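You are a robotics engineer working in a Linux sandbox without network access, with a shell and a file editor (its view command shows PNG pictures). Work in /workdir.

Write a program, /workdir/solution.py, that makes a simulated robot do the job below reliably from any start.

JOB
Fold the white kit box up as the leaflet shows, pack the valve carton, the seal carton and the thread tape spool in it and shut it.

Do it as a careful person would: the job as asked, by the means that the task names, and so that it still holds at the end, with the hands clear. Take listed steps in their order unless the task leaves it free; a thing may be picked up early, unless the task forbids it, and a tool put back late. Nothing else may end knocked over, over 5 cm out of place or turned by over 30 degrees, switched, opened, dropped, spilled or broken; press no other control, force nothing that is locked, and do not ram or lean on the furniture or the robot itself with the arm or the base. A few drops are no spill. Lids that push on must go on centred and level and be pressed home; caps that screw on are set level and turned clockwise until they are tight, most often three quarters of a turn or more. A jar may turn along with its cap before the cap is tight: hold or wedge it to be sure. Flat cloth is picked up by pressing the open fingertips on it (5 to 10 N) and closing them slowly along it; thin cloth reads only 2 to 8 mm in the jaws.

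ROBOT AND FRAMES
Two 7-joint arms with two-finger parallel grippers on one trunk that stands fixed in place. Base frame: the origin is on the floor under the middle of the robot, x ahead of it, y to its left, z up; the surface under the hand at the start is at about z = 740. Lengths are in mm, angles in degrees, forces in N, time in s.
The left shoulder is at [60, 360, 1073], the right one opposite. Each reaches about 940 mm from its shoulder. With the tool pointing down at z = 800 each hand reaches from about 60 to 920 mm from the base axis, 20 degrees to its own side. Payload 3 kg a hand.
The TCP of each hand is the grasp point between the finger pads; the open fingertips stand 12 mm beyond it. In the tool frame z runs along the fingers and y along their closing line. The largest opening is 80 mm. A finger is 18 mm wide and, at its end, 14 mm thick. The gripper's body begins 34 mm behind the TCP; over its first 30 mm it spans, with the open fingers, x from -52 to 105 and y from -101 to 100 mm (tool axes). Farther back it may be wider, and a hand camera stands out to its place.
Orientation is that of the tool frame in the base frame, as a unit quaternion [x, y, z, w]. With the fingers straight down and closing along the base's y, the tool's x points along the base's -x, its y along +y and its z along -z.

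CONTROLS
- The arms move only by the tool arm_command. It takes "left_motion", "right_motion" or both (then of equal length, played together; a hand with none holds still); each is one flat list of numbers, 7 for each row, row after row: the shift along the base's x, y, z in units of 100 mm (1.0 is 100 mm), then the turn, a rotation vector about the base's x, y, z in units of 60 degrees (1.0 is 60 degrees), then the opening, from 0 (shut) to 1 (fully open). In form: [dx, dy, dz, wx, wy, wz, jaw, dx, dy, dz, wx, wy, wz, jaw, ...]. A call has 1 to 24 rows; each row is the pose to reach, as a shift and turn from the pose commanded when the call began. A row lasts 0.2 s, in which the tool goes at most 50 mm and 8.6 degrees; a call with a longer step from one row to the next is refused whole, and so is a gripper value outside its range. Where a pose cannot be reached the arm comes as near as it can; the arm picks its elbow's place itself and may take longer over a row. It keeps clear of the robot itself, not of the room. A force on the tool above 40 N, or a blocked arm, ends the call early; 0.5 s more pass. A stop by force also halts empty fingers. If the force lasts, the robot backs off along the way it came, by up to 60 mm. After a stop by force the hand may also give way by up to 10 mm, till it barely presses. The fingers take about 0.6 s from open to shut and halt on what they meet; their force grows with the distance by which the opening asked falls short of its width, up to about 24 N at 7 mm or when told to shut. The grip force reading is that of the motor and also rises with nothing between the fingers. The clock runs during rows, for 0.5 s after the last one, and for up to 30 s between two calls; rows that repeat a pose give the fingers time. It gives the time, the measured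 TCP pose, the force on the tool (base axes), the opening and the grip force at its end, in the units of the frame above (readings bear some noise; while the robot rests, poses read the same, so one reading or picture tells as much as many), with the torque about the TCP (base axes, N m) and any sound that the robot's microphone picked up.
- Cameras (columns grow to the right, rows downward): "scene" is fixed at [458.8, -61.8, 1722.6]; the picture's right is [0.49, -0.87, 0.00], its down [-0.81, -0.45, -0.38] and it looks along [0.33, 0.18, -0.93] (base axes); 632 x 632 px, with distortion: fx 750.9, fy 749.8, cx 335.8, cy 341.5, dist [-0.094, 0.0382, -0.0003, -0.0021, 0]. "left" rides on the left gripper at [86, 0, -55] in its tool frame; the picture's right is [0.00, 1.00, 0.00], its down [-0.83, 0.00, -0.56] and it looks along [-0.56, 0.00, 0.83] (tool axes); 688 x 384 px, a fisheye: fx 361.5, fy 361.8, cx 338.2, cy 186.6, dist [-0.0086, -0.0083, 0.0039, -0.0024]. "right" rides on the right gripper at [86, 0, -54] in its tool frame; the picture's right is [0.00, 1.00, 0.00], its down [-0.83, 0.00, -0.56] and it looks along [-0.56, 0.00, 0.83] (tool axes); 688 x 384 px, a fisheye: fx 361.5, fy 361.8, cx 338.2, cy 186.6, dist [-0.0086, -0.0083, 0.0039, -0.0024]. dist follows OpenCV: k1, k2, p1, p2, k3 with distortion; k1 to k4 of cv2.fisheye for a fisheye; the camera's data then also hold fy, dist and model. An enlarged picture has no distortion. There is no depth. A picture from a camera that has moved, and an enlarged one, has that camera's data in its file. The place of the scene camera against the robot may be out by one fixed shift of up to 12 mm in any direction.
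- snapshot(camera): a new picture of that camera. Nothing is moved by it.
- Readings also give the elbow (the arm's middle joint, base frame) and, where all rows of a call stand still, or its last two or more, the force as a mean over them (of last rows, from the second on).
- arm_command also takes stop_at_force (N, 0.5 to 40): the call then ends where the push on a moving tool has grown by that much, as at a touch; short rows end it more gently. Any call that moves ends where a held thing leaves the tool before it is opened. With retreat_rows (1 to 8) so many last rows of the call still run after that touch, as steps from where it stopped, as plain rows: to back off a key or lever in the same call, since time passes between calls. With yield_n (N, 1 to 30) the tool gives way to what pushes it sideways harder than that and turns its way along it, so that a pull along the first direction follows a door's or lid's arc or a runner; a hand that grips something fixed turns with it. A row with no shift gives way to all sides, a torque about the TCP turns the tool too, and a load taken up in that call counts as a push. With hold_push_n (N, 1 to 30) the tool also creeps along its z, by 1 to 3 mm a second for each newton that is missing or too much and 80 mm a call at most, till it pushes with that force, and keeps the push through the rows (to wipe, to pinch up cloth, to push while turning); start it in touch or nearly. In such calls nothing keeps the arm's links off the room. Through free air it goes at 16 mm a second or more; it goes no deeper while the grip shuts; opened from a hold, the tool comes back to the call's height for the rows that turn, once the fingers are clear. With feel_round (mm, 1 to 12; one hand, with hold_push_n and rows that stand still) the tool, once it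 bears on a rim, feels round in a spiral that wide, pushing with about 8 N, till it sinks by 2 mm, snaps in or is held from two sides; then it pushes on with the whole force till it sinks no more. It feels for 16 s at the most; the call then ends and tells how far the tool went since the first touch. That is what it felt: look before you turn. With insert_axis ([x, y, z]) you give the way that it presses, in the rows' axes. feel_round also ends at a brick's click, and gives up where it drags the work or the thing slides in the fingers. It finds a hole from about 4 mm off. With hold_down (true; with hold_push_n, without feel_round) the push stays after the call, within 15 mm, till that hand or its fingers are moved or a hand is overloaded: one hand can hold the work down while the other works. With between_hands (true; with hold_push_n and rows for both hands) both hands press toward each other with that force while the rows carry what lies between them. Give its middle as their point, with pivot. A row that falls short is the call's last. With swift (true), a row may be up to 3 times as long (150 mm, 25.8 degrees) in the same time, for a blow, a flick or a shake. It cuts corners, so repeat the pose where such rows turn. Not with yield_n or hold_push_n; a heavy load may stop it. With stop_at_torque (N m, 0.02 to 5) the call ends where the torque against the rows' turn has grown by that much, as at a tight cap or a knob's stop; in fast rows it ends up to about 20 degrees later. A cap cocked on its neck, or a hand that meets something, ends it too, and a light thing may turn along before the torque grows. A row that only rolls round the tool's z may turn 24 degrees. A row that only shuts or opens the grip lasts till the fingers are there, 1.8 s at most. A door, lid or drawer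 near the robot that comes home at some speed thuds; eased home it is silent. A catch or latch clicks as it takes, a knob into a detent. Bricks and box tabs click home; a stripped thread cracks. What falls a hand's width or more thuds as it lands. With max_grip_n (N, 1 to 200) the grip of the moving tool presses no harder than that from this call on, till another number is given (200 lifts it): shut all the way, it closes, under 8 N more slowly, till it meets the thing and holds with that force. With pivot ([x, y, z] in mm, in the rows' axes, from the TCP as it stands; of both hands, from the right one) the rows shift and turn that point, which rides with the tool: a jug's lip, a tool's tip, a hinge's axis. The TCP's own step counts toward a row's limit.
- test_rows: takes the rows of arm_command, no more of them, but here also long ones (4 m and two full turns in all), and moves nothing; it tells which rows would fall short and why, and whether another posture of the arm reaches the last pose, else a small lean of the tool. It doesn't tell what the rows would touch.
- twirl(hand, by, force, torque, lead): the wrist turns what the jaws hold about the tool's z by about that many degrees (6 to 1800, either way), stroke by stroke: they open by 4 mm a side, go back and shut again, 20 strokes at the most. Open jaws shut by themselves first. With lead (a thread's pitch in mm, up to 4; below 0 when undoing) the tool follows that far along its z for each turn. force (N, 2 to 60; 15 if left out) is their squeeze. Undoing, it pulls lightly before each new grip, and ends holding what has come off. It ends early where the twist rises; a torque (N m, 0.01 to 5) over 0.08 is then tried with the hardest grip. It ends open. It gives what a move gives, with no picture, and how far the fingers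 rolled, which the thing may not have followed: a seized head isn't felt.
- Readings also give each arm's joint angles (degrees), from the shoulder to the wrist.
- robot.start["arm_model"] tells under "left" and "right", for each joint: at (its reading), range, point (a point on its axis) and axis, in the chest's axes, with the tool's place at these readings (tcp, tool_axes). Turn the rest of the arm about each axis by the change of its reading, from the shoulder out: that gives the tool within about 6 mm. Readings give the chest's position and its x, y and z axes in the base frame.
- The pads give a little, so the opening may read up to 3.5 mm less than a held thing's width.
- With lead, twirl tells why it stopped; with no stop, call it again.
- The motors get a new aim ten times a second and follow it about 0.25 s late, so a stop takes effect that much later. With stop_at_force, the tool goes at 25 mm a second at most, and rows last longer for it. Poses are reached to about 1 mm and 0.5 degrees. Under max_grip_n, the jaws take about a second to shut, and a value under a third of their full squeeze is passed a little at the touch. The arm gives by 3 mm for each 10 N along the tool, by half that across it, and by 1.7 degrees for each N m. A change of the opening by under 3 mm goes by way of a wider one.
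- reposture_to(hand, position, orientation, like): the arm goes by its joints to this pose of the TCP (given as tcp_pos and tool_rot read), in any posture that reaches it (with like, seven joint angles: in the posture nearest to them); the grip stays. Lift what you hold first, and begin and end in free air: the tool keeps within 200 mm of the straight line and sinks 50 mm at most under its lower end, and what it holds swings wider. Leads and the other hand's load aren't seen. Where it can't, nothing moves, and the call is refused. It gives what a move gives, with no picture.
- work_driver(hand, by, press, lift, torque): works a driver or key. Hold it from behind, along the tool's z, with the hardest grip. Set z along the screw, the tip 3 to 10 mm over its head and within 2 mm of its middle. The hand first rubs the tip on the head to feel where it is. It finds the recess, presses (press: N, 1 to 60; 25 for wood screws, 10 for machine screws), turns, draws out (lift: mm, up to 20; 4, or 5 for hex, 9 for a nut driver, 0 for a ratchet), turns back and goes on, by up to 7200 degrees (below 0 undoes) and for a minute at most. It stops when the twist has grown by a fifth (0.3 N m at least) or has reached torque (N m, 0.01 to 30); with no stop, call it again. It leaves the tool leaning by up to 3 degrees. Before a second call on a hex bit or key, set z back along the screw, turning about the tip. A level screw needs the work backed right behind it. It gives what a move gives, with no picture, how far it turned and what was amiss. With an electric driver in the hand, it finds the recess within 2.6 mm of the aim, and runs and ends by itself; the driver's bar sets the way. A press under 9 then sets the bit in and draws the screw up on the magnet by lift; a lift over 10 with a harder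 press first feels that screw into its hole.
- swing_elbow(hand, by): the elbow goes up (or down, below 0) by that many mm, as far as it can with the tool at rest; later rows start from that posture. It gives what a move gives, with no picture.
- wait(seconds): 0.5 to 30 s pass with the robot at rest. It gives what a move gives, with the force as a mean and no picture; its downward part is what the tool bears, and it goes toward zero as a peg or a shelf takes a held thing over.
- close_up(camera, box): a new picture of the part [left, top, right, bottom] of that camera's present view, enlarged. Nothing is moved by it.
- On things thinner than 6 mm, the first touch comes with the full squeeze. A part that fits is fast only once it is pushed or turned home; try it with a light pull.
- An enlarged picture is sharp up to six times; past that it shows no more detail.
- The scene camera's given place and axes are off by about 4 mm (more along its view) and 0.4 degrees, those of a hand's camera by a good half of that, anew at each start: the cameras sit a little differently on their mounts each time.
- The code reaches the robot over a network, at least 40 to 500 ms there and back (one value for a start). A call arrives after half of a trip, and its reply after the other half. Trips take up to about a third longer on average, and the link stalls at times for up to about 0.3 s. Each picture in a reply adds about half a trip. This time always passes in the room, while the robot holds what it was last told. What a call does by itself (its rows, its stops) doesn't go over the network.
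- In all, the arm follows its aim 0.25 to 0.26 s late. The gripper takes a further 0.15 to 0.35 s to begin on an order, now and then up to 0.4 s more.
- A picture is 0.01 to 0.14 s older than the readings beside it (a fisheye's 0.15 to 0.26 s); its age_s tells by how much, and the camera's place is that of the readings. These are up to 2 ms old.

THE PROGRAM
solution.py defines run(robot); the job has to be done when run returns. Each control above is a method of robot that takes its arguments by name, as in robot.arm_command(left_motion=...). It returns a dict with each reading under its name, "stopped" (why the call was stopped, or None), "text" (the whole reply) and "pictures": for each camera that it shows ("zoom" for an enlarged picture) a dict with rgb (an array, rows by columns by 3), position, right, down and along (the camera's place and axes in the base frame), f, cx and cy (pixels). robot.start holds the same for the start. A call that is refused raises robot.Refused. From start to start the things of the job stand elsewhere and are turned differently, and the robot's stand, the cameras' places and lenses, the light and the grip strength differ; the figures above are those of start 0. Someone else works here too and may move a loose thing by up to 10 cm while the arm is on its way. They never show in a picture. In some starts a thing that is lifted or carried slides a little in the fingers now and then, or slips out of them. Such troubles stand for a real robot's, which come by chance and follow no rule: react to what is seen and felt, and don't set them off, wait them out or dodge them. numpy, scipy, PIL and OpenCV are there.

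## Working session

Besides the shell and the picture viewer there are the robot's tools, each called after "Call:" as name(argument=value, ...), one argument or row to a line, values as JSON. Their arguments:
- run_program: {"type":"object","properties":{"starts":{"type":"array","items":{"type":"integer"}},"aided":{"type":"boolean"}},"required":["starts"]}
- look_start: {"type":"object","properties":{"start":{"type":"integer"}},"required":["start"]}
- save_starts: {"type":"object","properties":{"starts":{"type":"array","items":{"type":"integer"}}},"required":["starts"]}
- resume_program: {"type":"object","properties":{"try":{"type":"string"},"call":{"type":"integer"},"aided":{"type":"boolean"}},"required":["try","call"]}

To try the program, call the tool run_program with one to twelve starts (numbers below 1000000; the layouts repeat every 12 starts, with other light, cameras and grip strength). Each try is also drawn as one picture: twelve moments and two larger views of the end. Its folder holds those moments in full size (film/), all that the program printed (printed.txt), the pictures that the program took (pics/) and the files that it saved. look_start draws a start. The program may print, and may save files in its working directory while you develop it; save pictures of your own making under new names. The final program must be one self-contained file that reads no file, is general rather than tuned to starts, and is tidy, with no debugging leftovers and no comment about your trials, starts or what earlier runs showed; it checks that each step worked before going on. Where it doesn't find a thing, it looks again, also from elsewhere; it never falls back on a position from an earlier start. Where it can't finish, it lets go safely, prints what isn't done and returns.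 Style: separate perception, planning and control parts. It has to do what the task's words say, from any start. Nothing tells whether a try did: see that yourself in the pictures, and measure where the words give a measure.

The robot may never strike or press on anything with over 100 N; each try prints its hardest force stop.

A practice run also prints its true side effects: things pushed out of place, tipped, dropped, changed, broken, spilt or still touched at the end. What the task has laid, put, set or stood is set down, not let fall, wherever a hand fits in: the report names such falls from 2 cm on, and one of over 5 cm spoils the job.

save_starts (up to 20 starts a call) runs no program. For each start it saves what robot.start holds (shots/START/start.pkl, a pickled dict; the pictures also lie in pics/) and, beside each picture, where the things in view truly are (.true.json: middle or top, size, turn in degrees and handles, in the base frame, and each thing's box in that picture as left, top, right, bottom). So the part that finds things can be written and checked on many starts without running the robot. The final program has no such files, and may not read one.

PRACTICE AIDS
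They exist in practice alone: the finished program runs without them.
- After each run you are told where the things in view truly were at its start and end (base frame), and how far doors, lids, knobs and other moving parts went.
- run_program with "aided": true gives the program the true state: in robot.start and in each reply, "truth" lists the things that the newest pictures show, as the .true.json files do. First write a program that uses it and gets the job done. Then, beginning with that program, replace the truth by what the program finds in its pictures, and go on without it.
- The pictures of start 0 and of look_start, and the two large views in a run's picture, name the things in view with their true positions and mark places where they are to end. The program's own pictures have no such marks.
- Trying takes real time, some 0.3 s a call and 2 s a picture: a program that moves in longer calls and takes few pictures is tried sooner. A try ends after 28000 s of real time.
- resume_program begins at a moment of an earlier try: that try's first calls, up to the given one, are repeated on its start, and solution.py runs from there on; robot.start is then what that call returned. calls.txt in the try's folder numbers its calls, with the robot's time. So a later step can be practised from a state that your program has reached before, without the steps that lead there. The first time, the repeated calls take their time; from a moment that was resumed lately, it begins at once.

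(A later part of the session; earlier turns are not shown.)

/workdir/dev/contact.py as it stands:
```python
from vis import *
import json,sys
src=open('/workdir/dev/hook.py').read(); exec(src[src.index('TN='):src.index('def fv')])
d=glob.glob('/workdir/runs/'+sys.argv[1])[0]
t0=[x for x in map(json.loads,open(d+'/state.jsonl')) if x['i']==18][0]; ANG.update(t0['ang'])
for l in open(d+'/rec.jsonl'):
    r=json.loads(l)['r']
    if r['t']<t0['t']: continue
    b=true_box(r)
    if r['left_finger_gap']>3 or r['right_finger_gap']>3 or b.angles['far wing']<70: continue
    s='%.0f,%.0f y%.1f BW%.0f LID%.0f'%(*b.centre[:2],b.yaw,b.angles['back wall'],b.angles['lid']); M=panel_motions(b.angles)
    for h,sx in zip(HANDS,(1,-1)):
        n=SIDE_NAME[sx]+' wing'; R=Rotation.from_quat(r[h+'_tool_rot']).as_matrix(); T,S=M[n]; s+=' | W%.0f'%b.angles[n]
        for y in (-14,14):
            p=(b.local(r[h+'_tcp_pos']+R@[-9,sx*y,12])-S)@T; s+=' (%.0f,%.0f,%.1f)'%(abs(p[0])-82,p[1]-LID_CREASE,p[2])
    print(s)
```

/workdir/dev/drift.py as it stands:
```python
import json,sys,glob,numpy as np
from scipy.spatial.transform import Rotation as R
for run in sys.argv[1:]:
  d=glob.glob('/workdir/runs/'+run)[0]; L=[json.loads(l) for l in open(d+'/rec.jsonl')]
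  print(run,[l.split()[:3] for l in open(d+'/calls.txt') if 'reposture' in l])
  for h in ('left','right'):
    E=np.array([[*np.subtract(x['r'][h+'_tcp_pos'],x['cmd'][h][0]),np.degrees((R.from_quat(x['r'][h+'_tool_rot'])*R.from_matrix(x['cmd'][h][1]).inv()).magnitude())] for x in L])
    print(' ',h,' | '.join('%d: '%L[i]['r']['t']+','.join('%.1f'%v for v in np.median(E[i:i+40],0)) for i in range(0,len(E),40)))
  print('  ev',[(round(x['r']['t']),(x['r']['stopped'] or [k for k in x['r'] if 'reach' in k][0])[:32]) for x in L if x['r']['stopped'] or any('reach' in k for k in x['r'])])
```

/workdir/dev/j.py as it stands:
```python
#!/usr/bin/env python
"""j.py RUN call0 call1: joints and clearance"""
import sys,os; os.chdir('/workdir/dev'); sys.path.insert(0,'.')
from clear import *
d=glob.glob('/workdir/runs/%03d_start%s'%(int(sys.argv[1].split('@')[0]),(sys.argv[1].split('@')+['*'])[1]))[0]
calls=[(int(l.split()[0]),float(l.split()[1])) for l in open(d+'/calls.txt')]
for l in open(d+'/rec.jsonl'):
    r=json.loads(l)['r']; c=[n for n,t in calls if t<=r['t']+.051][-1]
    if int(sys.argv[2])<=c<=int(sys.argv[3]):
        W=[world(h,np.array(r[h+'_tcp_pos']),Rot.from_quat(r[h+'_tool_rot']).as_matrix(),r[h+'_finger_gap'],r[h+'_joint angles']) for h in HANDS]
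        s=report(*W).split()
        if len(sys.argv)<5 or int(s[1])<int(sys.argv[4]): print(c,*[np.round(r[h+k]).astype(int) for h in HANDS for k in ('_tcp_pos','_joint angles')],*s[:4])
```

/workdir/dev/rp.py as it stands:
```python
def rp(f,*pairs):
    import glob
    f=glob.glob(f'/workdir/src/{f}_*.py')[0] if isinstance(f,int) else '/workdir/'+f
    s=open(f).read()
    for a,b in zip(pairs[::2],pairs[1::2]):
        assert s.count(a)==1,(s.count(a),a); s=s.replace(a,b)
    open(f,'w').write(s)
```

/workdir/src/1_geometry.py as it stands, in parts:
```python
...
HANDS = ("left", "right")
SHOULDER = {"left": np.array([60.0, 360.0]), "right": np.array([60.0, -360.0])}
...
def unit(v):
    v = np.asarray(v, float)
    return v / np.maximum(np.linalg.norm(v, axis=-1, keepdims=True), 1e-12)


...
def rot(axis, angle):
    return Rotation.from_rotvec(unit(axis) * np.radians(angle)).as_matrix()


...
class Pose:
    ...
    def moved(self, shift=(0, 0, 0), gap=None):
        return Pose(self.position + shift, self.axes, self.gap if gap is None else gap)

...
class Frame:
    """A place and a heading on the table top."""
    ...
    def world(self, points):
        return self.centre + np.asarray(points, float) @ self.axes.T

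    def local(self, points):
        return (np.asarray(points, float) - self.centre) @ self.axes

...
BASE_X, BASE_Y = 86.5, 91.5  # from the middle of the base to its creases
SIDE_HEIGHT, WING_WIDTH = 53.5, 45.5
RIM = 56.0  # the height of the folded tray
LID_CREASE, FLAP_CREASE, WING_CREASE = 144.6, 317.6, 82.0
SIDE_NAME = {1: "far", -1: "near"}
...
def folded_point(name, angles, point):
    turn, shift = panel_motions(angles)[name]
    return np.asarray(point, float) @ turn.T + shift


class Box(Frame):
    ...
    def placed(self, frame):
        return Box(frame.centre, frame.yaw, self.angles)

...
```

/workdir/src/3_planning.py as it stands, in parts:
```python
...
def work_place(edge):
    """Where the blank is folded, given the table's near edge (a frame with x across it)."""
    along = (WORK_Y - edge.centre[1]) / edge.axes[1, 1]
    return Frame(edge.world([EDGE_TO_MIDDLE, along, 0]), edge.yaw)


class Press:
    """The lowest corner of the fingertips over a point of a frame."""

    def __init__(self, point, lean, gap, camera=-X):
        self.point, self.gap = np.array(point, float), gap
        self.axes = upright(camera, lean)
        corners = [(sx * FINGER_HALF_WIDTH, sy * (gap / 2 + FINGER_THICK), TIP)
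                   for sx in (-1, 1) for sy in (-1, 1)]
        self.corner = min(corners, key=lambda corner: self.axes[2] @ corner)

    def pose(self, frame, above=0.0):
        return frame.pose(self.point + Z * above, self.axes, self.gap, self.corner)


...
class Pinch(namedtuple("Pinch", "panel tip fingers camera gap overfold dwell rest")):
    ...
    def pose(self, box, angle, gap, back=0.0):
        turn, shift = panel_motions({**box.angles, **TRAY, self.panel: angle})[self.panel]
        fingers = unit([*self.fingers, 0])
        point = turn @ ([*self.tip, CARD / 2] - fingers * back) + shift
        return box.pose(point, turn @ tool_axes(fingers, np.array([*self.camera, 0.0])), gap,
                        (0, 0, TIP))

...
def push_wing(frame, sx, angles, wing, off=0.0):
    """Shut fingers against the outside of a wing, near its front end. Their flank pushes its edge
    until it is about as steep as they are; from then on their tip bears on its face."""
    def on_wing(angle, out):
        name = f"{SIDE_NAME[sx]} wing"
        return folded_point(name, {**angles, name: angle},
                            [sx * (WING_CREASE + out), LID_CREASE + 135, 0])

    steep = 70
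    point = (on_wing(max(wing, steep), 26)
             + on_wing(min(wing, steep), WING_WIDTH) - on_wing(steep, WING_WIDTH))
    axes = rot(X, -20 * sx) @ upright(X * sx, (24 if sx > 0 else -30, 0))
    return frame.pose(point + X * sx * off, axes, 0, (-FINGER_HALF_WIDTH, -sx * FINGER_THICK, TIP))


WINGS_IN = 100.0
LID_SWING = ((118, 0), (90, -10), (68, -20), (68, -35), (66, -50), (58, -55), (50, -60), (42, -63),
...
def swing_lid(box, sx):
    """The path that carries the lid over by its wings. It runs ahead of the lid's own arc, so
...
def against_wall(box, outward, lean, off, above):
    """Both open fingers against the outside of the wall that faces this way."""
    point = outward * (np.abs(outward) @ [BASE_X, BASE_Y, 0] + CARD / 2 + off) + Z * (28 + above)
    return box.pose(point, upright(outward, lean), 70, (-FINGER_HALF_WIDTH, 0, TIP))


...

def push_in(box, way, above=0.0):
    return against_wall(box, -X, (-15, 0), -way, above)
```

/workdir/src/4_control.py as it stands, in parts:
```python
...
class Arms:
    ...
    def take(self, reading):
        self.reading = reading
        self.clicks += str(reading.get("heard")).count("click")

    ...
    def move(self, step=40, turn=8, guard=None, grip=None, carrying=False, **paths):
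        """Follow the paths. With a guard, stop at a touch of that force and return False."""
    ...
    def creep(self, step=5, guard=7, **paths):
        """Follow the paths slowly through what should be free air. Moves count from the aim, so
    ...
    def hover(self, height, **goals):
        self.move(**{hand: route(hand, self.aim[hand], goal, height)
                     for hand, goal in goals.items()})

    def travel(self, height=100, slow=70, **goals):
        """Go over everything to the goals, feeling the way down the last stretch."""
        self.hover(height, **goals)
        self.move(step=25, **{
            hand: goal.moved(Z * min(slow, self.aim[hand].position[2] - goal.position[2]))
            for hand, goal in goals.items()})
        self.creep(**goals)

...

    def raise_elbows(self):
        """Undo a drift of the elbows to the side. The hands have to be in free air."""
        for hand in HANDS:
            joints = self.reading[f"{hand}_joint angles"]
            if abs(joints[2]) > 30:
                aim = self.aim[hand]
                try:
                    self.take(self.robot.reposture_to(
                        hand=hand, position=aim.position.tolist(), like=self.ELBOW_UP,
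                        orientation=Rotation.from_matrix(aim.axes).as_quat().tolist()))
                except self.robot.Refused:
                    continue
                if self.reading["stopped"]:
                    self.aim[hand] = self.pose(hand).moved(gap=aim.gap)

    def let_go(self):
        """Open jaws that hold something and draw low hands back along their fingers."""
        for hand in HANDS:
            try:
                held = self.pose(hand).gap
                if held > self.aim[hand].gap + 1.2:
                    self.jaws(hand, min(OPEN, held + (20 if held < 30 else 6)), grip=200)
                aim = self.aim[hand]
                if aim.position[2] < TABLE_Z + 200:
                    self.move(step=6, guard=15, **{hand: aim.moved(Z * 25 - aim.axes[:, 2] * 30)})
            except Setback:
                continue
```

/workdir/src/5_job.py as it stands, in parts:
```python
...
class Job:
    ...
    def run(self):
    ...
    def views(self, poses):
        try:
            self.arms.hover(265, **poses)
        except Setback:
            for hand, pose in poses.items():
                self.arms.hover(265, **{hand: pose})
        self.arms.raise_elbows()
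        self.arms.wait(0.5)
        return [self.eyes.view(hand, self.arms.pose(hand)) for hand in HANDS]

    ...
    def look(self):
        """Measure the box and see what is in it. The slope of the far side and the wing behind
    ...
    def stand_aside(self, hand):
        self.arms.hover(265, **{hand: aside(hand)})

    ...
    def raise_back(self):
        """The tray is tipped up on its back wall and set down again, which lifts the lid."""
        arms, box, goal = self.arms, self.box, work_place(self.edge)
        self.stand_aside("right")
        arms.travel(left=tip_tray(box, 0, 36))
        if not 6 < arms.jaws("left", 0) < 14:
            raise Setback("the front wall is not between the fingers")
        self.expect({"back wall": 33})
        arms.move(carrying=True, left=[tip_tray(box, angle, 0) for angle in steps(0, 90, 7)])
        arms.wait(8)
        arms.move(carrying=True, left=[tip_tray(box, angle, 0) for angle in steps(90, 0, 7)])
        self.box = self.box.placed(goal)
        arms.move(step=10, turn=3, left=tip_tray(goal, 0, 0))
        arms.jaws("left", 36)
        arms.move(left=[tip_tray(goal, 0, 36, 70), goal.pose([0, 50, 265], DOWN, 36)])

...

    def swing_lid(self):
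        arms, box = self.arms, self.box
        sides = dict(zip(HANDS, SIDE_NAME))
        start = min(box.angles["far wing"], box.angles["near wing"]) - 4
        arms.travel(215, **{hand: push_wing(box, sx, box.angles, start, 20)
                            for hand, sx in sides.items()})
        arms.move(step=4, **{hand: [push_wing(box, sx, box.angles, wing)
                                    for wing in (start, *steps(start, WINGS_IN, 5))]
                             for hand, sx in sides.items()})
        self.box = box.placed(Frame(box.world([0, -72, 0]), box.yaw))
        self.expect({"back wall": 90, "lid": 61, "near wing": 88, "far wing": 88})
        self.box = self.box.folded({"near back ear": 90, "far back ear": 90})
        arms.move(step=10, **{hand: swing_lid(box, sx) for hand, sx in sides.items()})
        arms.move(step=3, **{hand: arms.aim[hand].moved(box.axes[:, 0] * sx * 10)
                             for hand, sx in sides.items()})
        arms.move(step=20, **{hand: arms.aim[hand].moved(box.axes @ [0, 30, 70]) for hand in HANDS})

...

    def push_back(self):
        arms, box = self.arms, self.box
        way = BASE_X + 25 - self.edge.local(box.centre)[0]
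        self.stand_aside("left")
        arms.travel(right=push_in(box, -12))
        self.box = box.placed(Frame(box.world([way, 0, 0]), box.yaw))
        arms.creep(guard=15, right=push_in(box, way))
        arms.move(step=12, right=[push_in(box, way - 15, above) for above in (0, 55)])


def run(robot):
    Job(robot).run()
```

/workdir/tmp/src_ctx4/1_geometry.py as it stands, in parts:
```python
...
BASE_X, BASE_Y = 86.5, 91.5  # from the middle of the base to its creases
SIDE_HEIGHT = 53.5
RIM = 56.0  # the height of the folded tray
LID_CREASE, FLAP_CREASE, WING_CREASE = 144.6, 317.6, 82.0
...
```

```bash
cd /workdir && sed -i "s/b.angles\['far wing'\]<70/b.angles['far wing']<51/" dev/contact.py; ./P dev/contact.py 059_start126 | head -10; W=130 ./F 59 | grep swing_lid:6 | head -9; ./P dev/j.py 58@126 241 242 | cut -c1-60; ./P dev/drift.py 058_start126 | cut -c1-250
```

```text
576,159 y0.9 BW34 LID-1 | W55 (22,134,-12.7) (40,117,0.5) | W55 (15,138,-5.7) (20,110,-2.5)
577,160 y0.8 BW35 LID-1 | W63 (19,134,-9.6) (39,117,0.9) | W63 (11,137,-2.2) (18,110,0.4)
581,160 y1.3 BW35 LID-1 | W75 (17,134,-6.0) (39,117,0.3) | W64 (12,137,-0.4) (19,110,1.9)
584,160 y1.3 BW34 LID-1 | W89 (17,134,-1.6) (39,118,-0.5) | W67 (13,138,0.4) (19,111,2.4)
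587,161 y1.8 BW35 LID-1 | W96 (16,134,-0.1) (39,118,-1.3) | W78 (12,138,0.6) (19,110,1.2)
587,162 y1.7 BW35 LID-1 | W100 (17,134,0.9) (39,117,-2.3) | W83 (11,137,0.7) (18,110,0.8)
588,161 y1.9 BW37 LID-1 | W102 (16,134,1.1) (39,118,-2.8) | W83 (11,137,0.8) (18,110,0.8)
588,162 y1.8 BW40 LID-1 | W103 (16,134,1.4) (40,119,-2.9) | W83 (10,137,0.4) (19,111,0.7)
590,161 y2.6 BW44 LID-1 | W101 (16,134,1.0) (41,121,-2.6) | W83 (10,138,0.9) (20,112,1.0)
590,161 y2.9 BW47 LID-1 | W100 (17,134,0.4) (42,123,-2.8) | W82 (9,138,0.8) (22,112,1.2)
  swing_lid:6 #400 |l |r | BW=34 LW=55 RW=55
  swing_lid:6 #401 |l F2.2,0.7,-1.1 |r | white 577,160,742 y1 t0 LW=63 RW=63
  swing_lid:6 #402 |l F3.4,-0.8,1.1 |r F-2.9,0.7,-0.6 | white 581,160,743 y1 t1 valve 578,208,755 y-179 t1 seal  546,133,754 y-178
  swing_lid:6 #403 |l F2.2,0.1,2.2 |r F-3.9,0.6,-0.4 | white 584,160,743 y1 t1 valve 581,208,755 y-179 t1 seal  549,133,755 y-178 
  swing_lid:6 #404 |l F6.4,-0.7,1.5 |r F-6.1,-0.6,-0.7 | white 587,161,743 y2 t1 valve 583,209,755 y-178 t1 seal  552,134,755 y-17
  swing_lid:6 #405 |l F6.9,0.1,1.3 |r F-8.2,1.0,-1.1 | LW=83 RW=100
  swing_lid:6 #504 |l F-0.1,-1.9,-0.7 |r |
  swing_lid:6 #507 |l |r | white 604,37,741 y16 t0 seal  577,-1,753 y-163 t0 BW=41
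  swing_lid:6 #508 |l F2.2,-0.7,0.7 |r | LW=57 RW=78
241 [702 436 853] [-23  94  46   5   0 126 -21] [549  73 812
242 [710 454 884] [-31  85  46  23   1 121 -20] [550  73 812
058_start126 [['7', '16.1', 's'], ['20', '47.6', 's'], ['44', '101.2', 's'], ['155', '416.9', 's'], ['156', '419.1', 's'], ['214', '566.1', 's'], ['247', '655.2', 's'], ['248', '658.7', 's'], ['285', '747.3', 's'], ['390', '1008.6', 's']]
  left 2: 0.0,0.3,0.7,0.2 | 155: 0.4,0.1,0.1,0.3 | 315: 0.1,0.6,-0.3,0.2 | 457: 0.1,-0.0,0.0,0.2 | 589: -0.2,-0.0,0.4,0.3 | 720: -0.6,0.1,-0.7,0.4 | 858: 0.0,0.2,-0.1,0.4 | 1017: -0.5,0.0,-0.5,0.7
  right 2: 0.0,-0.1,0.6,0.2 | 155: -0.4,0.5,0.5,0.3 | 315: 0.0,-0.1,0.3,0.3 | 457: -0.1,0.3,2.2,0.2 | 589: 0.0,0.6,1.9,0.2 | 720: -0.5,0.5,1.9,0.2 | 858: -0.3,0.4,0.1,0.2 | 1017: -1.1,0.9,0.7,0.3
  ev [(393, 'stopped in row 13 (right hand): '), (638, 'left hand out of reach, approach'), (641, 'left hand out of reach, approach'), (647, 'left hand out of reach, approach'), (938, 'stopped in row 14 (right hand): '), (987, 'stopped in row 22 (lefException ignored on flushing sys.stdout:
BrokenPipeError: [Errno 32] Broken pipe
```

```bash
cd /workdir && grep -c SHORT runs/05[78]*/log.txt | grep -v ":0"; ./P - <<'E'
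from rp import rp
s=open('src/3_planning.py').read()
a=s.index('    """Shut fingers against the outside of a wing'); b=s.index('    axes = rot(X, -20 * sx)')
s=s[:a]+'''    """Shut fingers against the outside of a wing, near its front end. They roll on it as it rises,
    from their flank onto a corner of their tips."""
    name, roll = f"{SIDE_NAME[sx]} wing", max(0, (96 if sx > 0 else 66) - wing)
    point = folded_point(name, {**angles, name: wing},
                         [sx * (WING_CREASE + 30), LID_CREASE + 135, -0.3 * roll])
'''+s[b:]
open('src/3_planning.py','w').write(s)
rp(1,'SIDE_HEIGHT, WING_WIDTH = 53.5, 45.5\n','SIDE_HEIGHT = 53.5\n')
rp(3,'WINGS_IN = 100.0','WINGS_IN = 103.0',
'''def push_in(box, way, above=0.0):
    return against_wall(box, -X, (-15, 0), -way, above)
''','''def push_wall(box, outward, off=0.0, above=0.0):
    return against_wall(box, outward, 15 * outward[:2], off, above)
''',
'''class Press:''','''def lid_place(edge):
    """Where the tray stands for the work on its lid, with the far wing well within reach."""
    place = work_place(edge)
    return Frame(place.world([0, -15, 0]), place.yaw + 3)


class Press:''')
s=open('src/5_job.py').read()
a=s.index('    def push_back(self):'); b=s.index('\n\ndef run(robot)')
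s=s[:a]+'''    def push_back(self):
        along = self.edge.local(self.box.centre)[1]
        self.push(-X, Frame(self.edge.world([BASE_X + 25, along, 0]), self.edge.yaw))

    def push(self, outward, goal):
        """Push the box to a place by the wall that faces this way."""
        arms, box = self.arms, self.box
        self.stand_aside("left")
        arms.travel(right=push_wall(box, outward, 12))
        self.box = box.placed(goal)
        arms.creep(guard=15, right=[push_wall(box, outward), push_wall(goal, outward)])
        arms.move(step=12, right=[push_wall(goal, outward, 15, above) for above in (0, 55)])
'''+s[b:]
open('src/5_job.py','w').write(s)
rp(5,'''        arms, box, goal = self.arms, self.box, work_place(self.edge)
        self.stand_aside("right")''','''        arms, box, goal = self.arms, self.box, lid_place(self.edge)
        self.stand_aside("right")''',
'''    def swing_lid(self):
''','''    def swing_lid(self):
        if lid_place(self.edge).local(self.box.centre)[1] < -40:
            self.push(-Y, lid_place(self.edge))
            self.look()
''','box.angles, start, 20)','box.angles, start, 18)',
'arms.move(step=10, **{hand: swing_lid(box, sx)','arms.creep(step=10, guard=15, **{hand: swing_lid(box, sx)',
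'''            for hand, pose in poses.items():
                self.arms.hover(265, **{hand: pose})
''','''            for hand, pose in poses.items():
                self.arms.find_way(hand, pose, 265)
''')
s=open('src/4_control.py').read()
a=s.index('    def raise_elbows(self):'); b=s.index('    def let_go(self):')
s=s[:a]+'''    def reposture(self, hand, pose):
        """Go to a pose by the joints, with the elbow up. The hand has to be in free air."""
        gap = self.aim[hand].gap
        try:
            self.take(self.robot.reposture_to(
                hand=hand, position=pose.position.tolist(), like=self.ELBOW_UP,
                orientation=Rotation.from_matrix(pose.axes).as_quat().tolist()))
        except self.robot.Refused:
            return
        self.aim[hand] = (self.pose(hand) if self.reading["stopped"] else pose).moved(gap=gap)

    def raise_elbows(self):
        """Undo a drift of the elbows to the side."""
        for hand in HANDS:
            if abs(self.reading[f"{hand}_joint angles"][2]) > 30:
                self.reposture(hand, self.aim[hand])

    def find_way(self, hand, goal, height):
        """Hover over a goal; an arm that gets stuck is first drawn in and given a new posture."""
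        try:
            self.hover(height, **{hand: goal})
        except Setback:
            aim = self.aim[hand]
            inward = unit([*(SHOULDER[hand] - aim.position[:2]), 0])
            self.move(step=20, **{hand: aim.moved(inward * 60 + Z * 60)})
            self.reposture(hand, goal)
            self.hover(height, **{hand: goal})

'''+s[b:]
open('src/4_control.py','w').write(s)
E
./B run=58@126 step=18 RPC=8
```

```text
runs/057_start121/log.txt:5
runs/057_start122/log.txt:1
runs/057_start126/log.txt:1
runs/057_start129/log.txt:1
runs/058_start126/log.txt:6
resume 058_start126 374
```

Call:
resume_program(
  try="058_start126",
  call=374,
  aided=true,
)

```text
start 126: the program ran to its end; ended at 1167 s after 95 calls; force stops 0; side effects: none; picture: runs/060_start126/film.png
truly, at the start (base frame, mm): white kit box middle [658.0, 163.0, 741.0], turned -1.0 degrees; valve carton middle [820.0, -192.0, 750.0], turned -110.0 degrees; white kit box inside top [658.0, 164.0, 743.0], turned -1.0 degrees; seal carton middle [819.0, -68.0, 750.0], turned -98.0 degrees; thread tape spool middle [716.0, -223.0, 749.0], turned -52.0 degrees; white kit box left side middle [545.0, 166.0, 741.0], turned to -0.0 degrees (shut 90.0, open 0.0); white kit box left front ear middle [542.0, 48.0, 741.0], turned to -0.0 degrees (shut 90.0, open 0.0); white kit box left back ear middle [548.0, 283.0, 741.0], turned to 0.0 degrees (shut 90.0, open 0.0); white kit box front wall middle [655.0, 44.0, 741.0], turned to -0.0 degrees (shut 90.0, open 0.0); white kit box back wall middle [661.0, 281.0, 741.0], turned to -0.0 degrees (shut 90.0, open 0.0); white kit box wall top middle [654.0, 14.0, 741.0], turned to 0.0 degrees (shut 90.0, open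 0.0); white kit box inner wall middle [653.0, -15.0, 741.0], turned to 0.0 degrees (shut 90.0, open 0.0); white kit box left lid wing middle [561.0, 400.0, 741.0], turned to 0.0 degrees (shut 90.0, open 0.0); white kit box right side middle [771.0, 160.0, 741.0], turned to -0.0 degrees (shut 90.0, open 0.0); white kit box lid middle [664.0, 394.0, 741.0], turned to -0.0 degrees (shut 90.0, open 0.0); white kit box right front ear middle [768.0, 42.0, 741.0], turned to -0.0 degrees (shut 90.0, open 0.0)
truly, at the end (base frame, mm): white kit box wall top middle [645.0, -11.0, 795.0], turned to 80.2 degrees (shut 90.0, open 0.0); white kit box front wall middle [645.0, -14.0, 768.0], turned to 89.6 degrees (shut 90.0, open 0.0); white kit box inner wall middle [645.0, -7.0, 770.0], turned to 98.9 degrees (shut 90.0, open 0.0); white kit box lid flap middle [645.0, -3.0, 768.0], turned to 86.9 degrees (shut 90.0, open 0.0); white kit box back wall middle [645.0, 170.0, 768.0], turned to 88.3 degrees (shut 90.0, open 0.0); white kit box lid middle [645.0, 84.0, 792.0], turned to 93.1 degrees (shut 90.0, open 0.0); white kit box left lid wing middle [563.0, 81.0, 772.0], turned to 88.0 degrees (shut 90.0, open 0.0); white kit box left side middle [559.0, 78.0, 768.0], turned to 89.8 degrees (shut 90.0, open 0.0); white kit box right side middle [732.0, 78.0, 768.0], turned to 89.5 degrees (shut 90.0, open 0.0)
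truly, parts that move: white kit box left side turns from 90 (shut) to 0 (open) degrees: -0 at the start, -0 to 89.8 on the way, 89.8 at the end; white kit box left front ear turns from 90 (shut) to 0 (open) degrees: -0 at the start, -0 to -0 on the way, -0 at the end; white kit box left back ear turns from 90 (shut) to 0 (open) degrees: 0 at the start, 0 to 90 on the way, 90 at the end; white kit box front wall turns from 90 (shut) to 0 (open) degrees: -0 at the start, -0 to 89.6 on the way, 89.6 at the end; white kit box back wall turns from 90 (shut) to 0 (open) degrees: -0 at the start, -0 to 90.5 on the way, 88.3 at the end; white kit box wall top turns from 90 (shut) to 0 (open) degrees: 0 at the start, 0 to 80.2 on the way, 80.2 at the end; white kit box inner wall turns from 90 (shut) to 0 (open) degrees: 0 at the start, 0 to 98.9 on the way, 98.9 at the end; white kit box left lid wing turns from 90 (shut) to 0 (open) degrees: 0 at the start, 0 to 113.4 on the way, 88 at the end
```

```bash
cd /workdir && ls && wc -l src/* && ./P dev/contact.py 060_start126; ./F 60 | tail -40
```

```text
B
F
L
P
S
dev
pics
runs
shots
solution.py
src
start0
tmp
  215 src/1_geometry.py
  428 src/2_perception.py
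  365 src/3_planning.py
  190 src/4_control.py
  470 src/5_job.py
 1668 total
579,159 y-0.9 BW33 LID-1 | W85 (21,136,0.1) (43,119,1.4) | W76 (25,135,-1.5) (31,108,0.4)
573,160 y-1.2 BW33 LID-1 | W96 (22,137,2.2) (44,120,-0.7) | W104 (24,135,-0.8) (30,108,-1.6)
571,161 y-1.3 BW46 LID-1 | W94 (21,136,1.7) (46,124,-0.5) | W107 (25,135,0.4) (36,110,-2.4)
571,159 y-1.1 BW58 LID1 | W92 (22,137,2.0) (49,131,0.4) | W108 (25,135,0.1) (42,113,-4.8)
568,156 y-2.3 BW64 LID14 | W90 (20,133,0.5) (48,136,-0.7) | W110 (26,133,0.8) (49,118,-6.1)
568,153 y-2.7 BW86 LID7 | W90 (20,129,0.8) (46,140,-0.4) | W113 (29,130,0.9) (54,122,-8.6)
569,115 y-2.4 BW87 LID10 | W89 (20,127,0.6) (45,140,-0.2) | W113 (29,130,1.1) (55,124,-8.7)
570,104 y-3.0 BW90 LID14 | W87 (22,125,1.7) (45,141,1.3) | W112 (31,127,-0.3) (57,124,-9.4)
571,87 y-2.7 BW91 LID26 | W89 (21,123,0.4) (41,143,-0.6) | W112 (31,126,1.6) (57,130,-7.6)
571,83 y-2.9 BW90 LID44 | W87 (27,120,0.4) (40,145,-0.4) | W110 (35,125,0.2) (59,137,-7.5)
574,81 y-2.6 BW91 LID64 | W88 (30,119,0.4) (32,147,-0.8) | W107 (33,125,0.9) (52,145,-3.9)
579,80 y-1.4 BW90 LID63 | W88 (34,120,-1.6) (38,148,-2.2) | W88 (35,124,-2.9) (56,143,-1.6)
579,80 y-1.4 BW90 LID63 | W88 (-40,125,-2.2) (-36,152,-2.8) | W88 (-42,128,-9.5) (-22,147,-8.1)
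17:58
# 060_start126
== 18 bring the lid over with its wings inside #375
  swing_lid:7 #376 |l |r | white 577,158,741 y0 t0 LFE=90 RFE=90 LBE=85 RBE=86 FW=90 WT=80 IW=99 BW=32 LW=50 RW=50 RS=90 LS=90 FL=69
  swing_lid:9 #384 |l F3.0,0.5,-0.5 |r F-3.7,0.1,-0.3 | white 579,159,742 y-1 t1 valve 577,207,754 y179 t1 BW=33 LW=76 RW=85
  swing_lid:9 #385 |l F6.0,1.1,1.0 |r F-5.3,-0.2,0.0 | white 573,160,742 y-1 t1 valve 572,208,754 y178 t1 threa 614,133,754 y-54 t1 LW=104 RW=96
  swing_lid:15 #386 |l F5.2,0.2,-0.7 |r F-5.1,1.1,-0.5 | white 571,161,742 y-1 t1 valve 570,209,754 y178 t1 BW=46 LW=107 RW=94
  swing_lid:15 #387 |l F4.7,-0.3,0.3 |r F-4.0,0.6,-0.2 | white 572,159,742 y-1 t1 valve 570,207,754 y178 t1 LBE=88 RBE=88 BW=58 RW=92
  swing_lid:15 #388 |l F3.8,0.5,3.9 |r F-3.5,0.6,2.6 | white 568,156,741 y-2 t0 BW=64 LID=14 LW=110 RW=90
  swing_lid:15 #389 |l F4.4,0.3,-0.4 |r F-3.3,-0.1,-0.5 | white 568,153,742 y-3 t0 valve 568,201,754 y177 t0 LBE=89 BW=86 LID=7 LW=113
  swing_lid:15 #390 |l F3.7,-0.9,0.4 |r F-3.6,0.0,0.9 | white 569,115,741 y-2 t0 RBE=90 LID=10
  swing_lid:15 #391 |l F3.6,1.1,-0.1 |r F-2.4,0.1,1.2 | white 571,104,742 y-3 t1 valve 571,152,754 y177 t1 BW=90 LID=14 LW=112 RW=87
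  swing_lid:15 #392 |l F3.3,0.7,0.4 |r F-3.5,0.0,0.0 | white 571,87,741 y-3 t0 LID=26 RW=89
  swing_lid:15 #393 |l F2.7,0.8,1.3 |r F-3.1,0.2,1.2 | white 571,83,741 y-3 t0 LID=44 LW=110 RW=87
  swing_lid:15 #394 |l |r F-3.4,-0.1,0.1 | white 574,81,741 y-3 t0 LID=64 LW=107
  swing_lid:16 #395 |l |r | white 579,81,741 y-1 t0 LW=88
  swing_lid:18 #396 |l |r e-2.9,1.8,2.9 |
look 580.6,80.4 -1.6 FW=90 WT=76 IW=102 BW=90 LID=63 FL=69 RS=91 RW=89 RFE=90 RBE=90 LS=89 LW=87 LFE=90 LBE=90 sup 0.85 v@-6,127 s@-38,53 t@38,53 ERR 1.2,-0.2,-0.2 WT-4
== 19 tuck the flap in and press the lid home #409
  shut_lid:3 #417 |l |r | white 579,79,741 y-2 t0 
  shut_lid:7 #419 |l |r | LID=63
  shut_lid:7 #420 |l |r g55.7 |
  shut_lid:8 #424 |l |r | LID=64 FL=88
  shut_lid:8 #425 |l F-1.0,1.8,-0.3 |r F0.1,-1.8,1.7 | BW=89 LID=67 FL=106
  shut_lid:8 #426 |l |r F-0.8,-1.7,1.0 | LID=74 FL=109
  shut_lid:8 #427 |l |r | white 577,79,741 y-3 t0 LID=80 FL=106
  shut_lid:10 #428 |l |r | BW=87 FL=93
  shut_lid:12 #433 |l |r F-0.2,-1.0,2.2 | LID=88 FL=90
  shut_lid:12 #434 |l |r F1.0,0.4,2.7 | LID=93 FL=87
  views:2 #437 |l |r g75.3 |
look 578.3,78.5 -2.9 BW=89 LID=93 FL=104 sup 0.91 v@-7,128 s@-37,54 t@39,56 ERR 0.9,-0.2,-0.2 WT-5 FL+17
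== 20 push the box back from the table's edge #446
  push:6 #460 |l |r | white 602,78,741 y-2 t0 
  push:6 #461 |l |r | white 640,78,741 y0 t0 
  push:6 #462 |l |r | white 645,78,741 y0 t0 
look 646.5,77.2 -0.1  sup 0.96 v@-69,130 s@-103,57 t@-25,55 ERR 1.4,-0.4,-0.1 WT-6 FL+17
```

```bash
cd /workdir && cat src/3_planning.py
```

```text
# ------------------------------------------------------------------------------------------------
# Planning
# ------------------------------------------------------------------------------------------------

TRAY = {"near side": 90, "far side": 90}
WORK_Y = 160.0  # where both arms reach all of the box
EDGE_TO_MIDDLE = 44.0  # the near side and the corner of the front wall overhang the table by this


def wrist_turn(hand, axes):
    """The tool's turn about the vertical, counted within the range of that wrist."""
    turn = np.degrees(np.arctan2(-axes[0, 1] - axes[1, 0], axes[1, 1] - axes[0, 0]))
    return wrap(turn, middle=-56 if hand == "left" else 65)


def route(hand, start, goal, height):
    """Up to a height above the table and across to over the goal, turning as the wrist allows."""
    up, over = (pose.moved(Z * max(0.0, TABLE_Z + height - pose.position[2]))
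                for pose in (start, goal))
    middle = up.toward(over, 0.5)
    first, last = wrist_turn(hand, start.axes), wrist_turn(hand, goal.axes)
    if abs(first - last) > 120:
        middle.axes = rot(Z, (first + last) / 2) @ DOWN
    return [up, middle, over]


def viewpoints(frame, back, height, turn=0):
    """Poses from which both hand cameras see what lies at a frame, one from either end."""
    return {hand: Pose(frame.centre + [-back, y, height], rot(Z, turn) @ DOWN, OPEN)
            for hand, y in zip(HANDS, (190, -170))}


ITEM_VIEWPOINTS = [Pose([x, y, TABLE_Z + 290], rot(Z, turn) @ DOWN, OPEN)
                   for x, y, turn in ((610, -150, 0), (740, -120, 0), (700, -100, 180))]


def aside(hand):
    """A pose that leaves the box to the other arm."""
    return Pose([480, 530 if hand == "left" else -260, TABLE_Z + 265], DOWN, OPEN)


def work_place(edge):
    """Where the blank is folded, given the table's near edge (a frame with x across it)."""
    along = (WORK_Y - edge.centre[1]) / edge.axes[1, 1]
    return Frame(edge.world([EDGE_TO_MIDDLE, along, 0]), edge.yaw)


def lid_place(edge):
    """Where the tray stands for the work on its lid, with the far wing well within reach."""
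    place = work_place(edge)
    return Frame(place.world([0, -15, 0]), place.yaw + 3)


class Press:
    """The lowest corner of the fingertips over a point of a frame."""

    def __init__(self, point, lean, gap, camera=-X):
        self.point, self.gap = np.array(point, float), gap
        self.axes = upright(camera, lean)
        corners = [(sx * FINGER_HALF_WIDTH, sy * (gap / 2 + FINGER_THICK), TIP)
                   for sx in (-1, 1) for sy in (-1, 1)]
        self.corner = min(corners, key=lambda corner: self.axes[2] @ corner)

    def pose(self, frame, above=0.0):
        return frame.pose(self.point + Z * above, self.axes, self.gap, self.corner)


DRAG = {"left": Press((0, 200, CARD), (-8, 8), 0), "right": Press((-20, -120, CARD), (-8, -8), 0)}
LEVER = Press((-125, -70, CARD), (-12, -12), 0)
HOLD_BASE = Press((30, 42, CARD), (12, -5), 76)


def hold_far_side(box, gap):
    """Jaws astride the back end of the upright far side, the hand leaning toward the lid."""
    return box.pose([BASE_X, 80, 36], upright(Y, (0, 30)), gap, (0, 0, TIP))


def hold_front_wall(box, x=-40):
    """A fingertip on top of the finished front wall, the hand leaning away from the tray."""
    return box.pose([x, -88, RIM], upright(-Y, (-8, -30)), 0,
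                    (FINGER_HALF_WIDTH, FINGER_THICK, TIP))


class Prise:
    """Open jaws astride a side's crease: the outer finger's pad hooks under the side and the
    inner fingertip stands on the base, so that tilting the hand starts the fold."""

    GAP = 48

    def __init__(self, box, sx):
        self.box, self.outward, self.camera = box, sx * X, sx * Y
        self.crease = np.array([sx * BASE_X, 20.0 if sx > 0 else -10.0, 0.0])

    def axes(self, lean):
        return rot(np.cross(Z, self.outward), lean) @ upright(self.camera, -6 * self.camera[:2])

    def hook(self, out, height, lean, gap=GAP):
        """The pose by the upper corner of the outer finger's pad."""
        return self.box.pose(self.crease + self.outward * out + Z * height, self.axes(lean), gap,
                             (FINGER_HALF_WIDTH, gap / 2, -6))

    def heel(self, out, height, lean):
        """The pose by the outer corner of the inner fingertip."""
        point = self.crease + self.outward * out + Z * height - 2 * FINGER_HALF_WIDTH * self.camera
        return self.box.pose(point, self.axes(lean), self.GAP,
                             (-FINGER_HALF_WIDTH, -self.GAP / 2 - FINGER_THICK, TIP))

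    def tilt(self):
        return [self.heel(-24, 4, 0)] + [self.heel(-24, -2, lean) for lean in (-6, -12, -18, -24)]

    def leave(self):
        return ([self.heel(-24, 2, lean) for lean in (-18, -12, -6)]
                + [self.heel(-24, 7, 5), self.heel(-14, 12, 8), self.heel(-10, 70, 8)])


SIDES_OVER = 162.0  # from here the sides spring back to upright


def push_side(box, sx, angle, off=0.0, above=0.0):
    """Shut fingers against the outside of a side that stands at this angle."""
    lean = np.interp(angle, [90, 150], [15, 22])
    up_finger = np.interp(angle, [20, 50, 95, 110], [10, 13, 13, 0])
    out = SIDE_HEIGHT - np.interp(angle, [95, 110, 150], [0, 13, 11])
    name = f"{SIDE_NAME[sx]} side"
    point = folded_point(name, {name: angle}, [sx * (BASE_X + out), 0, 0]) + [sx * off, 0, above]
    return box.pose(point, upright(rot(Z, 15) @ X * sx, (sx * lean, sx * 8)), 0,
                    (-FINGER_HALF_WIDTH, -FINGER_THICK, TIP - up_finger))


class Pinch(namedtuple("Pinch", "panel tip fingers camera gap overfold dwell rest")):
    """How a panel is gripped (given on the flat blank), how far and how long it is folded over,
    and the angle that it then springs back to."""

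    def pose(self, box, angle, gap, back=0.0):
        turn, shift = panel_motions({**box.angles, **TRAY, self.panel: angle})[self.panel]
        fingers = unit([*self.fingers, 0])
        point = turn @ ([*self.tip, CARD / 2] - fingers * back) + shift
        return box.pose(point, turn @ tool_axes(fingers, np.array([*self.camera, 0.0])), gap,
                        (0, 0, TIP))

    def arc(self, box, start, end):
        return [self.pose(box, angle, 0) for angle in steps(start, end, 7)]


def ear_pinch(sx, end):
    sy, camera = (-1, (0, -1)) if end == "front" else (1, (0, sx))
    return Pinch(f"{SIDE_NAME[sx]} {end} ear", (sx * 124, sy * 131), (-sx, 0), camera,
                 56, 148, 4, 85)


def wing_pinch(sx):
    return Pinch(f"{SIDE_NAME[sx]} wing", (sx * 112, 284), (-sx * 0.43, -0.9), (-1, 0),
                 70, 100, 0, 52)


FLAP_PINCH = Pinch("flap", (20, 349), (-0.3, -1), (-1, 0), 70, 118, 8, 68)


def lift_front(box, x, angle, out, tilt=-20, gap=OPEN):
    """A finger's pad under the end of the front strip (front wall, wall top and inner wall)."""
    point = folded_point("front wall", {"front wall": angle}, [x, -BASE_Y - out, 0])
    return box.pose(point, rot(Y, -10) @ rot(X, -tilt) @ DOWN, gap, (0, -gap / 2, -6))


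def front_curl(box):
    return box.angles["wall top"] + box.angles["inner wall"]


class RollOver:
    """Raise the front strip with the back of a finger, push it over the ears and draw its end
    down the inside, which leaves the doubled wall between the jaws."""

    def __init__(self, box):
        self.box = box

    def pose(self, y, z, tilt, up_finger=0.0, gap=60.0, sideways=18.0, back=FINGER_THICK):
        return self.box.pose([-8, y, z], rot(Y, -sideways) @ rot(X, -tilt) @ DOWN, gap,
                             (0, gap / 2 + back, TIP - up_finger))

    def behind(self, angle):
        c, s = cos_sin(angle)
        return self.pose(-BASE_Y - 111 * c - CARD / 2, CARD / 2 + 111 * s, -20, TIP,
                         gap=np.interp(angle, [35, 75], [0, 60]))

    def on_top(self, angle, out, tilt):
        c, s = cos_sin(angle)
        return self.pose(-BASE_Y + out * s - CARD / 2 * c, 54.7 + out * c + CARD / 2 * s, tilt)

    def inside(self, angle):
        c, s = cos_sin(angle)
        y = -84.5 + 44 * s - CARD / 2 * c
        return self.pose(y, max(14, 55.5 + 44 * c + CARD / 2 * s), 0, gap=y + BASE_Y + CARD / 2,
                         sideways=np.interp(angle, [100, 125], [18, 0]), back=0)

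    def over(self):
        return [self.on_top(*stage) for stage in ((20, 46, -20), (35, 46, -20), (50, 46, -20),
                                                  (65, 46, -15), (80, 46, -12), (88, 52, -8),
                                                  (93, 65, 0))]

    def down(self, start=100):
        return [self.inside(angle) for angle in range(start, 161, 5)]

    def gather(self):
        """For a strip that is creased already: the outer finger raises the wall, then the inner
        fingertip comes down on the strip's end."""
        def outer_tip(angle, out, tilt, gap):
            point = folded_point("front wall", {"front wall": angle}, [-8, -BASE_Y - out, 0])
            return self.box.pose(point, rot(X, tilt) @ DOWN, gap, (0, -gap / 2, TIP))

        start = self.box.angles["front wall"]
        clear = outer_tip(start, 46, 35, OPEN).moved(self.box.axes @ [0, -15, 0])
        return ([clear] + [outer_tip(angle, 46, 35, OPEN) for angle in (start, *steps(start, 91, 8))]
                + [outer_tip(91, *stage) for stage in ((45, 35, 56), (43, 20, 54), (40, 8, 53),
                                                       (34, 0, 49))])

    def squeeze(self, width, tilt, gap=0.0, height=14.0):
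        return self.box.pose([-8, -BASE_Y - CARD / 2 + width / 2, height], rot(X, tilt) @ DOWN,
                             gap, (0, 0, TIP))

    def astride(self):
        return self.squeeze(30, 0, 64)

    def shut(self):
        return [self.squeeze(22, -3, 20), self.squeeze(19, -5, 10)] + [self.squeeze(18, -5)] * 3

    def rock(self):
        """Rocking the squeezed wall works its tabs along the base into their slots."""
        return [self.squeeze(*stage)
                for stage in ((17, -1), (15, 3), (13, 7), (12, 11), (11, 5), (10, 0))]


def tip_tray(frame, angle, gap, back=0.0):
    """Jaws astride the front wall, the tray tipped up by this angle about its back crease."""
    turn, crease = rot(X, -angle), np.array([0, BASE_Y, CARD / 2])
    return frame.pose(crease + turn @ ([0, -88, 17 + back] - crease), turn @ DOWN, gap, (0, 0, TIP))


GRIP_REACH = 822.0  # from the shoulder, with the hand leaning a little
PRESS_REACH = 885.0  # the same for a fingertip, with the hand in line with the arm
GRIP_HEIGHT = 8.5  # of the fingertips above the underside of a thing
CARRY_HEIGHT = 78.0  # of the fingertips, with the thing clear of the rim
LOWEST_IN_TRAY = 12.0  # of the fingertips, with the gripper's body clear of the rim


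def grip_item(item, place, height, gap):
    """The right hand astride a thing's width, its fingertips at this height."""
    inward = SHOULDER["right"] - place.centre[:2]
    lean = unit(inward) * np.interp(np.linalg.norm(inward), [GRIP_REACH - 40, GRIP_REACH], [0, 10])
    camera = rot(Z, wrap(place.yaw, 180, 50)) @ -X
    return Frame(place.centre, 0).pose([0, 0, height], upright(camera, lean), gap, (0, 0, TIP))


def fetch_item(item, place):
    """For a thing out of the grip's reach: a press on its top, as near the middle as the arm
    reaches, and the shift by which to draw it in."""
    inward = SHOULDER["right"] - place.centre[:2]
    beyond = np.linalg.norm(inward) - GRIP_REACH
    if beyond <= 0:
        return None
    grid = np.linspace(-1, 1, 15)
    top = np.array([(a * (item.length / 2 - 6), b * (item.width / 2 - 6), 0)
                    for a in grid for b in grid if not item.round or np.hypot(a, b) <= 1])
    reach = np.linalg.norm(place.world(top)[:, :2] - SHOULDER["right"], axis=1)
    best = np.argmin(10 * np.maximum(reach, PRESS_REACH) + np.linalg.norm(top, axis=1))
    spot = Frame(place.world(top[best]), heading(-inward))
    axes = upright(X, (-np.interp(reach[best], [PRESS_REACH - 35, PRESS_REACH], [30, 46]), 0))
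    return (spot.pose(Z * item.height, axes, 0, (-FINGER_HALF_WIDTH, 0, TIP)),
            -spot.axes[:, 0] * (beyond + 8))


def free_slot(item, box, packed):
    """Where in the tray a thing and the fingers beside it have room, as near its own slot as may
    be. The others are normally in theirs, but one that slipped from the fingers can lie anywhere."""
    def rectangle(thing, place):
        half = np.array([(1, 1, 0), (1, -1, 0), (-1, -1, 0), (-1, 1, 0)]) / 2
        return box.local(place.world(half * [thing.length, thing.width, 0]))[:, :2]

    inside = 82
    floor = np.pad(np.ones((2 * inside - 1,) * 2, np.uint8), 1)
    for seen in packed:
        cv2.fillPoly(floor, [np.int32(rectangle(seen.item, seen.place) + inside)], 0)
    y, x = np.mgrid[-inside:inside + 1, -inside:inside + 1]
    taken = (((abs(x) <= item.length / 2) & (abs(y) <= item.width / 2))
             | ((abs(x) <= FINGER_HALF_WIDTH) & (abs(y) <= item.width / 2 + FINGER_THICK - 6)))
    room = cv2.erode(cv2.distanceTransform(floor, cv2.DIST_L2, 3), np.uint8(taken))
    best = np.argmax(np.minimum(room, 4) - np.hypot(x - item.slot[0], y - item.slot[1]) / 50)
    return Frame(box.world([x.flat[best], y.flat[best], 0]), box.yaw)


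def lid_slope(box):
    return 180 - box.angles["back wall"] - box.angles["lid"]


def lid_angles(slope):
    """Back wall and lid for a lid that rises by this angle, with the back wall up first."""
    return {"back wall": min(90, 180 - slope), "lid": max(0, 90 - slope)}


def push_wing(frame, sx, angles, wing, off=0.0):
    """Shut fingers against the outside of a wing, near its front end. They roll on it as it rises,
    from their flank onto a corner of their tips."""
    name, roll = f"{SIDE_NAME[sx]} wing", max(0, (96 if sx > 0 else 66) - wing)
    point = folded_point(name, {**angles, name: wing},
                         [sx * (WING_CREASE + 30), LID_CREASE + 135, -0.3 * roll])
    axes = rot(X, -20 * sx) @ upright(X * sx, (24 if sx > 0 else -30, 0))
    return frame.pose(point + X * sx * off, axes, 0, (-FINGER_HALF_WIDTH, -sx * FINGER_THICK, TIP))


WINGS_IN = 103.0
LID_SWING = ((118, 0), (90, -10), (68, -20), (68, -35), (66, -50), (58, -55), (50, -60), (42, -63),
             (34, -65), (22, -66))


def swing_lid(box, sx):
    """The path that carries the lid over by its wings. It runs ahead of the lid's own arc, so
    that the tray is dragged and its friction keeps the back wall upright."""
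    start = push_wing(box, sx, box.angles, WINGS_IN)
    crest = push_wing(box, sx, lid_angles(LID_SWING[0][0]), WINGS_IN).position[2]
    stages = [(lid_slope(box), 0)] + [stage for stage in LID_SWING if stage[0] < lid_slope(box)]
    path = [start]
    for first, last in zip(stages, stages[1:]):
        for slope, ahead in steps(first, last, 4):
            pose = push_wing(box, sx, lid_angles(slope), WINGS_IN)
            path.append(pose.moved(box.axes @ [0, ahead, min(0, crest - pose.position[2])]))
    return path


def tuck_flap(box, slope, flap, off=0.0):
    """One fingertip on the lid and the other on the flap, astride the crease between them."""
    angles = {**lid_angles(slope), "flap": flap}
    on_lid = folded_point("lid", angles, [0, FLAP_CREASE - 26, -off])
    on_flap = folded_point("flap", angles, [0, FLAP_CREASE + 22, -off])
    closing = unit(on_lid - on_flap)
    return box.pose((on_lid + on_flap) / 2, np.column_stack([-X, closing, np.cross(-X, closing)]),
                    np.linalg.norm(on_lid - on_flap), (0, 0, TIP))


def tuck_stages(box):
    """The lid's slope and the flap's fold by which the flap gets behind the front wall. On a steep
    lid the flap is folded from the start, which keeps the hand upright and off the other arm."""
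    slope = lid_slope(box)
    first = slope, np.clip(2 * slope + 8, box.angles["flap"], 111)
    stages = [first, (min(slope, 23), 111), (16, 111), (12, 107)]
    return [first] + [stage for a, b in zip(stages, stages[1:]) for stage in steps(a, b, 3)]


def press_lid(box, height):
    return box.pose([0, -66, height], upright(-Y, (0, -8)), 50, (FINGER_HALF_WIDTH, 0, TIP))


def against_wall(box, outward, lean, off, above):
    """Both open fingers against the outside of the wall that faces this way."""
    point = outward * (np.abs(outward) @ [BASE_X, BASE_Y, 0] + CARD / 2 + off) + Z * (28 + above)
    return box.pose(point, upright(outward, lean), 70, (-FINGER_HALF_WIDTH, 0, TIP))


def back_up(box, off=0.0, above=0.0):
    """The left hand behind the back wall, leaning well away from the hand that shuts the lid."""
    return against_wall(box, Y, (6, 29), off, above)


def push_wall(box, outward, off=0.0, above=0.0):
    return against_wall(box, outward, 15 * outward[:2], off, above)
```

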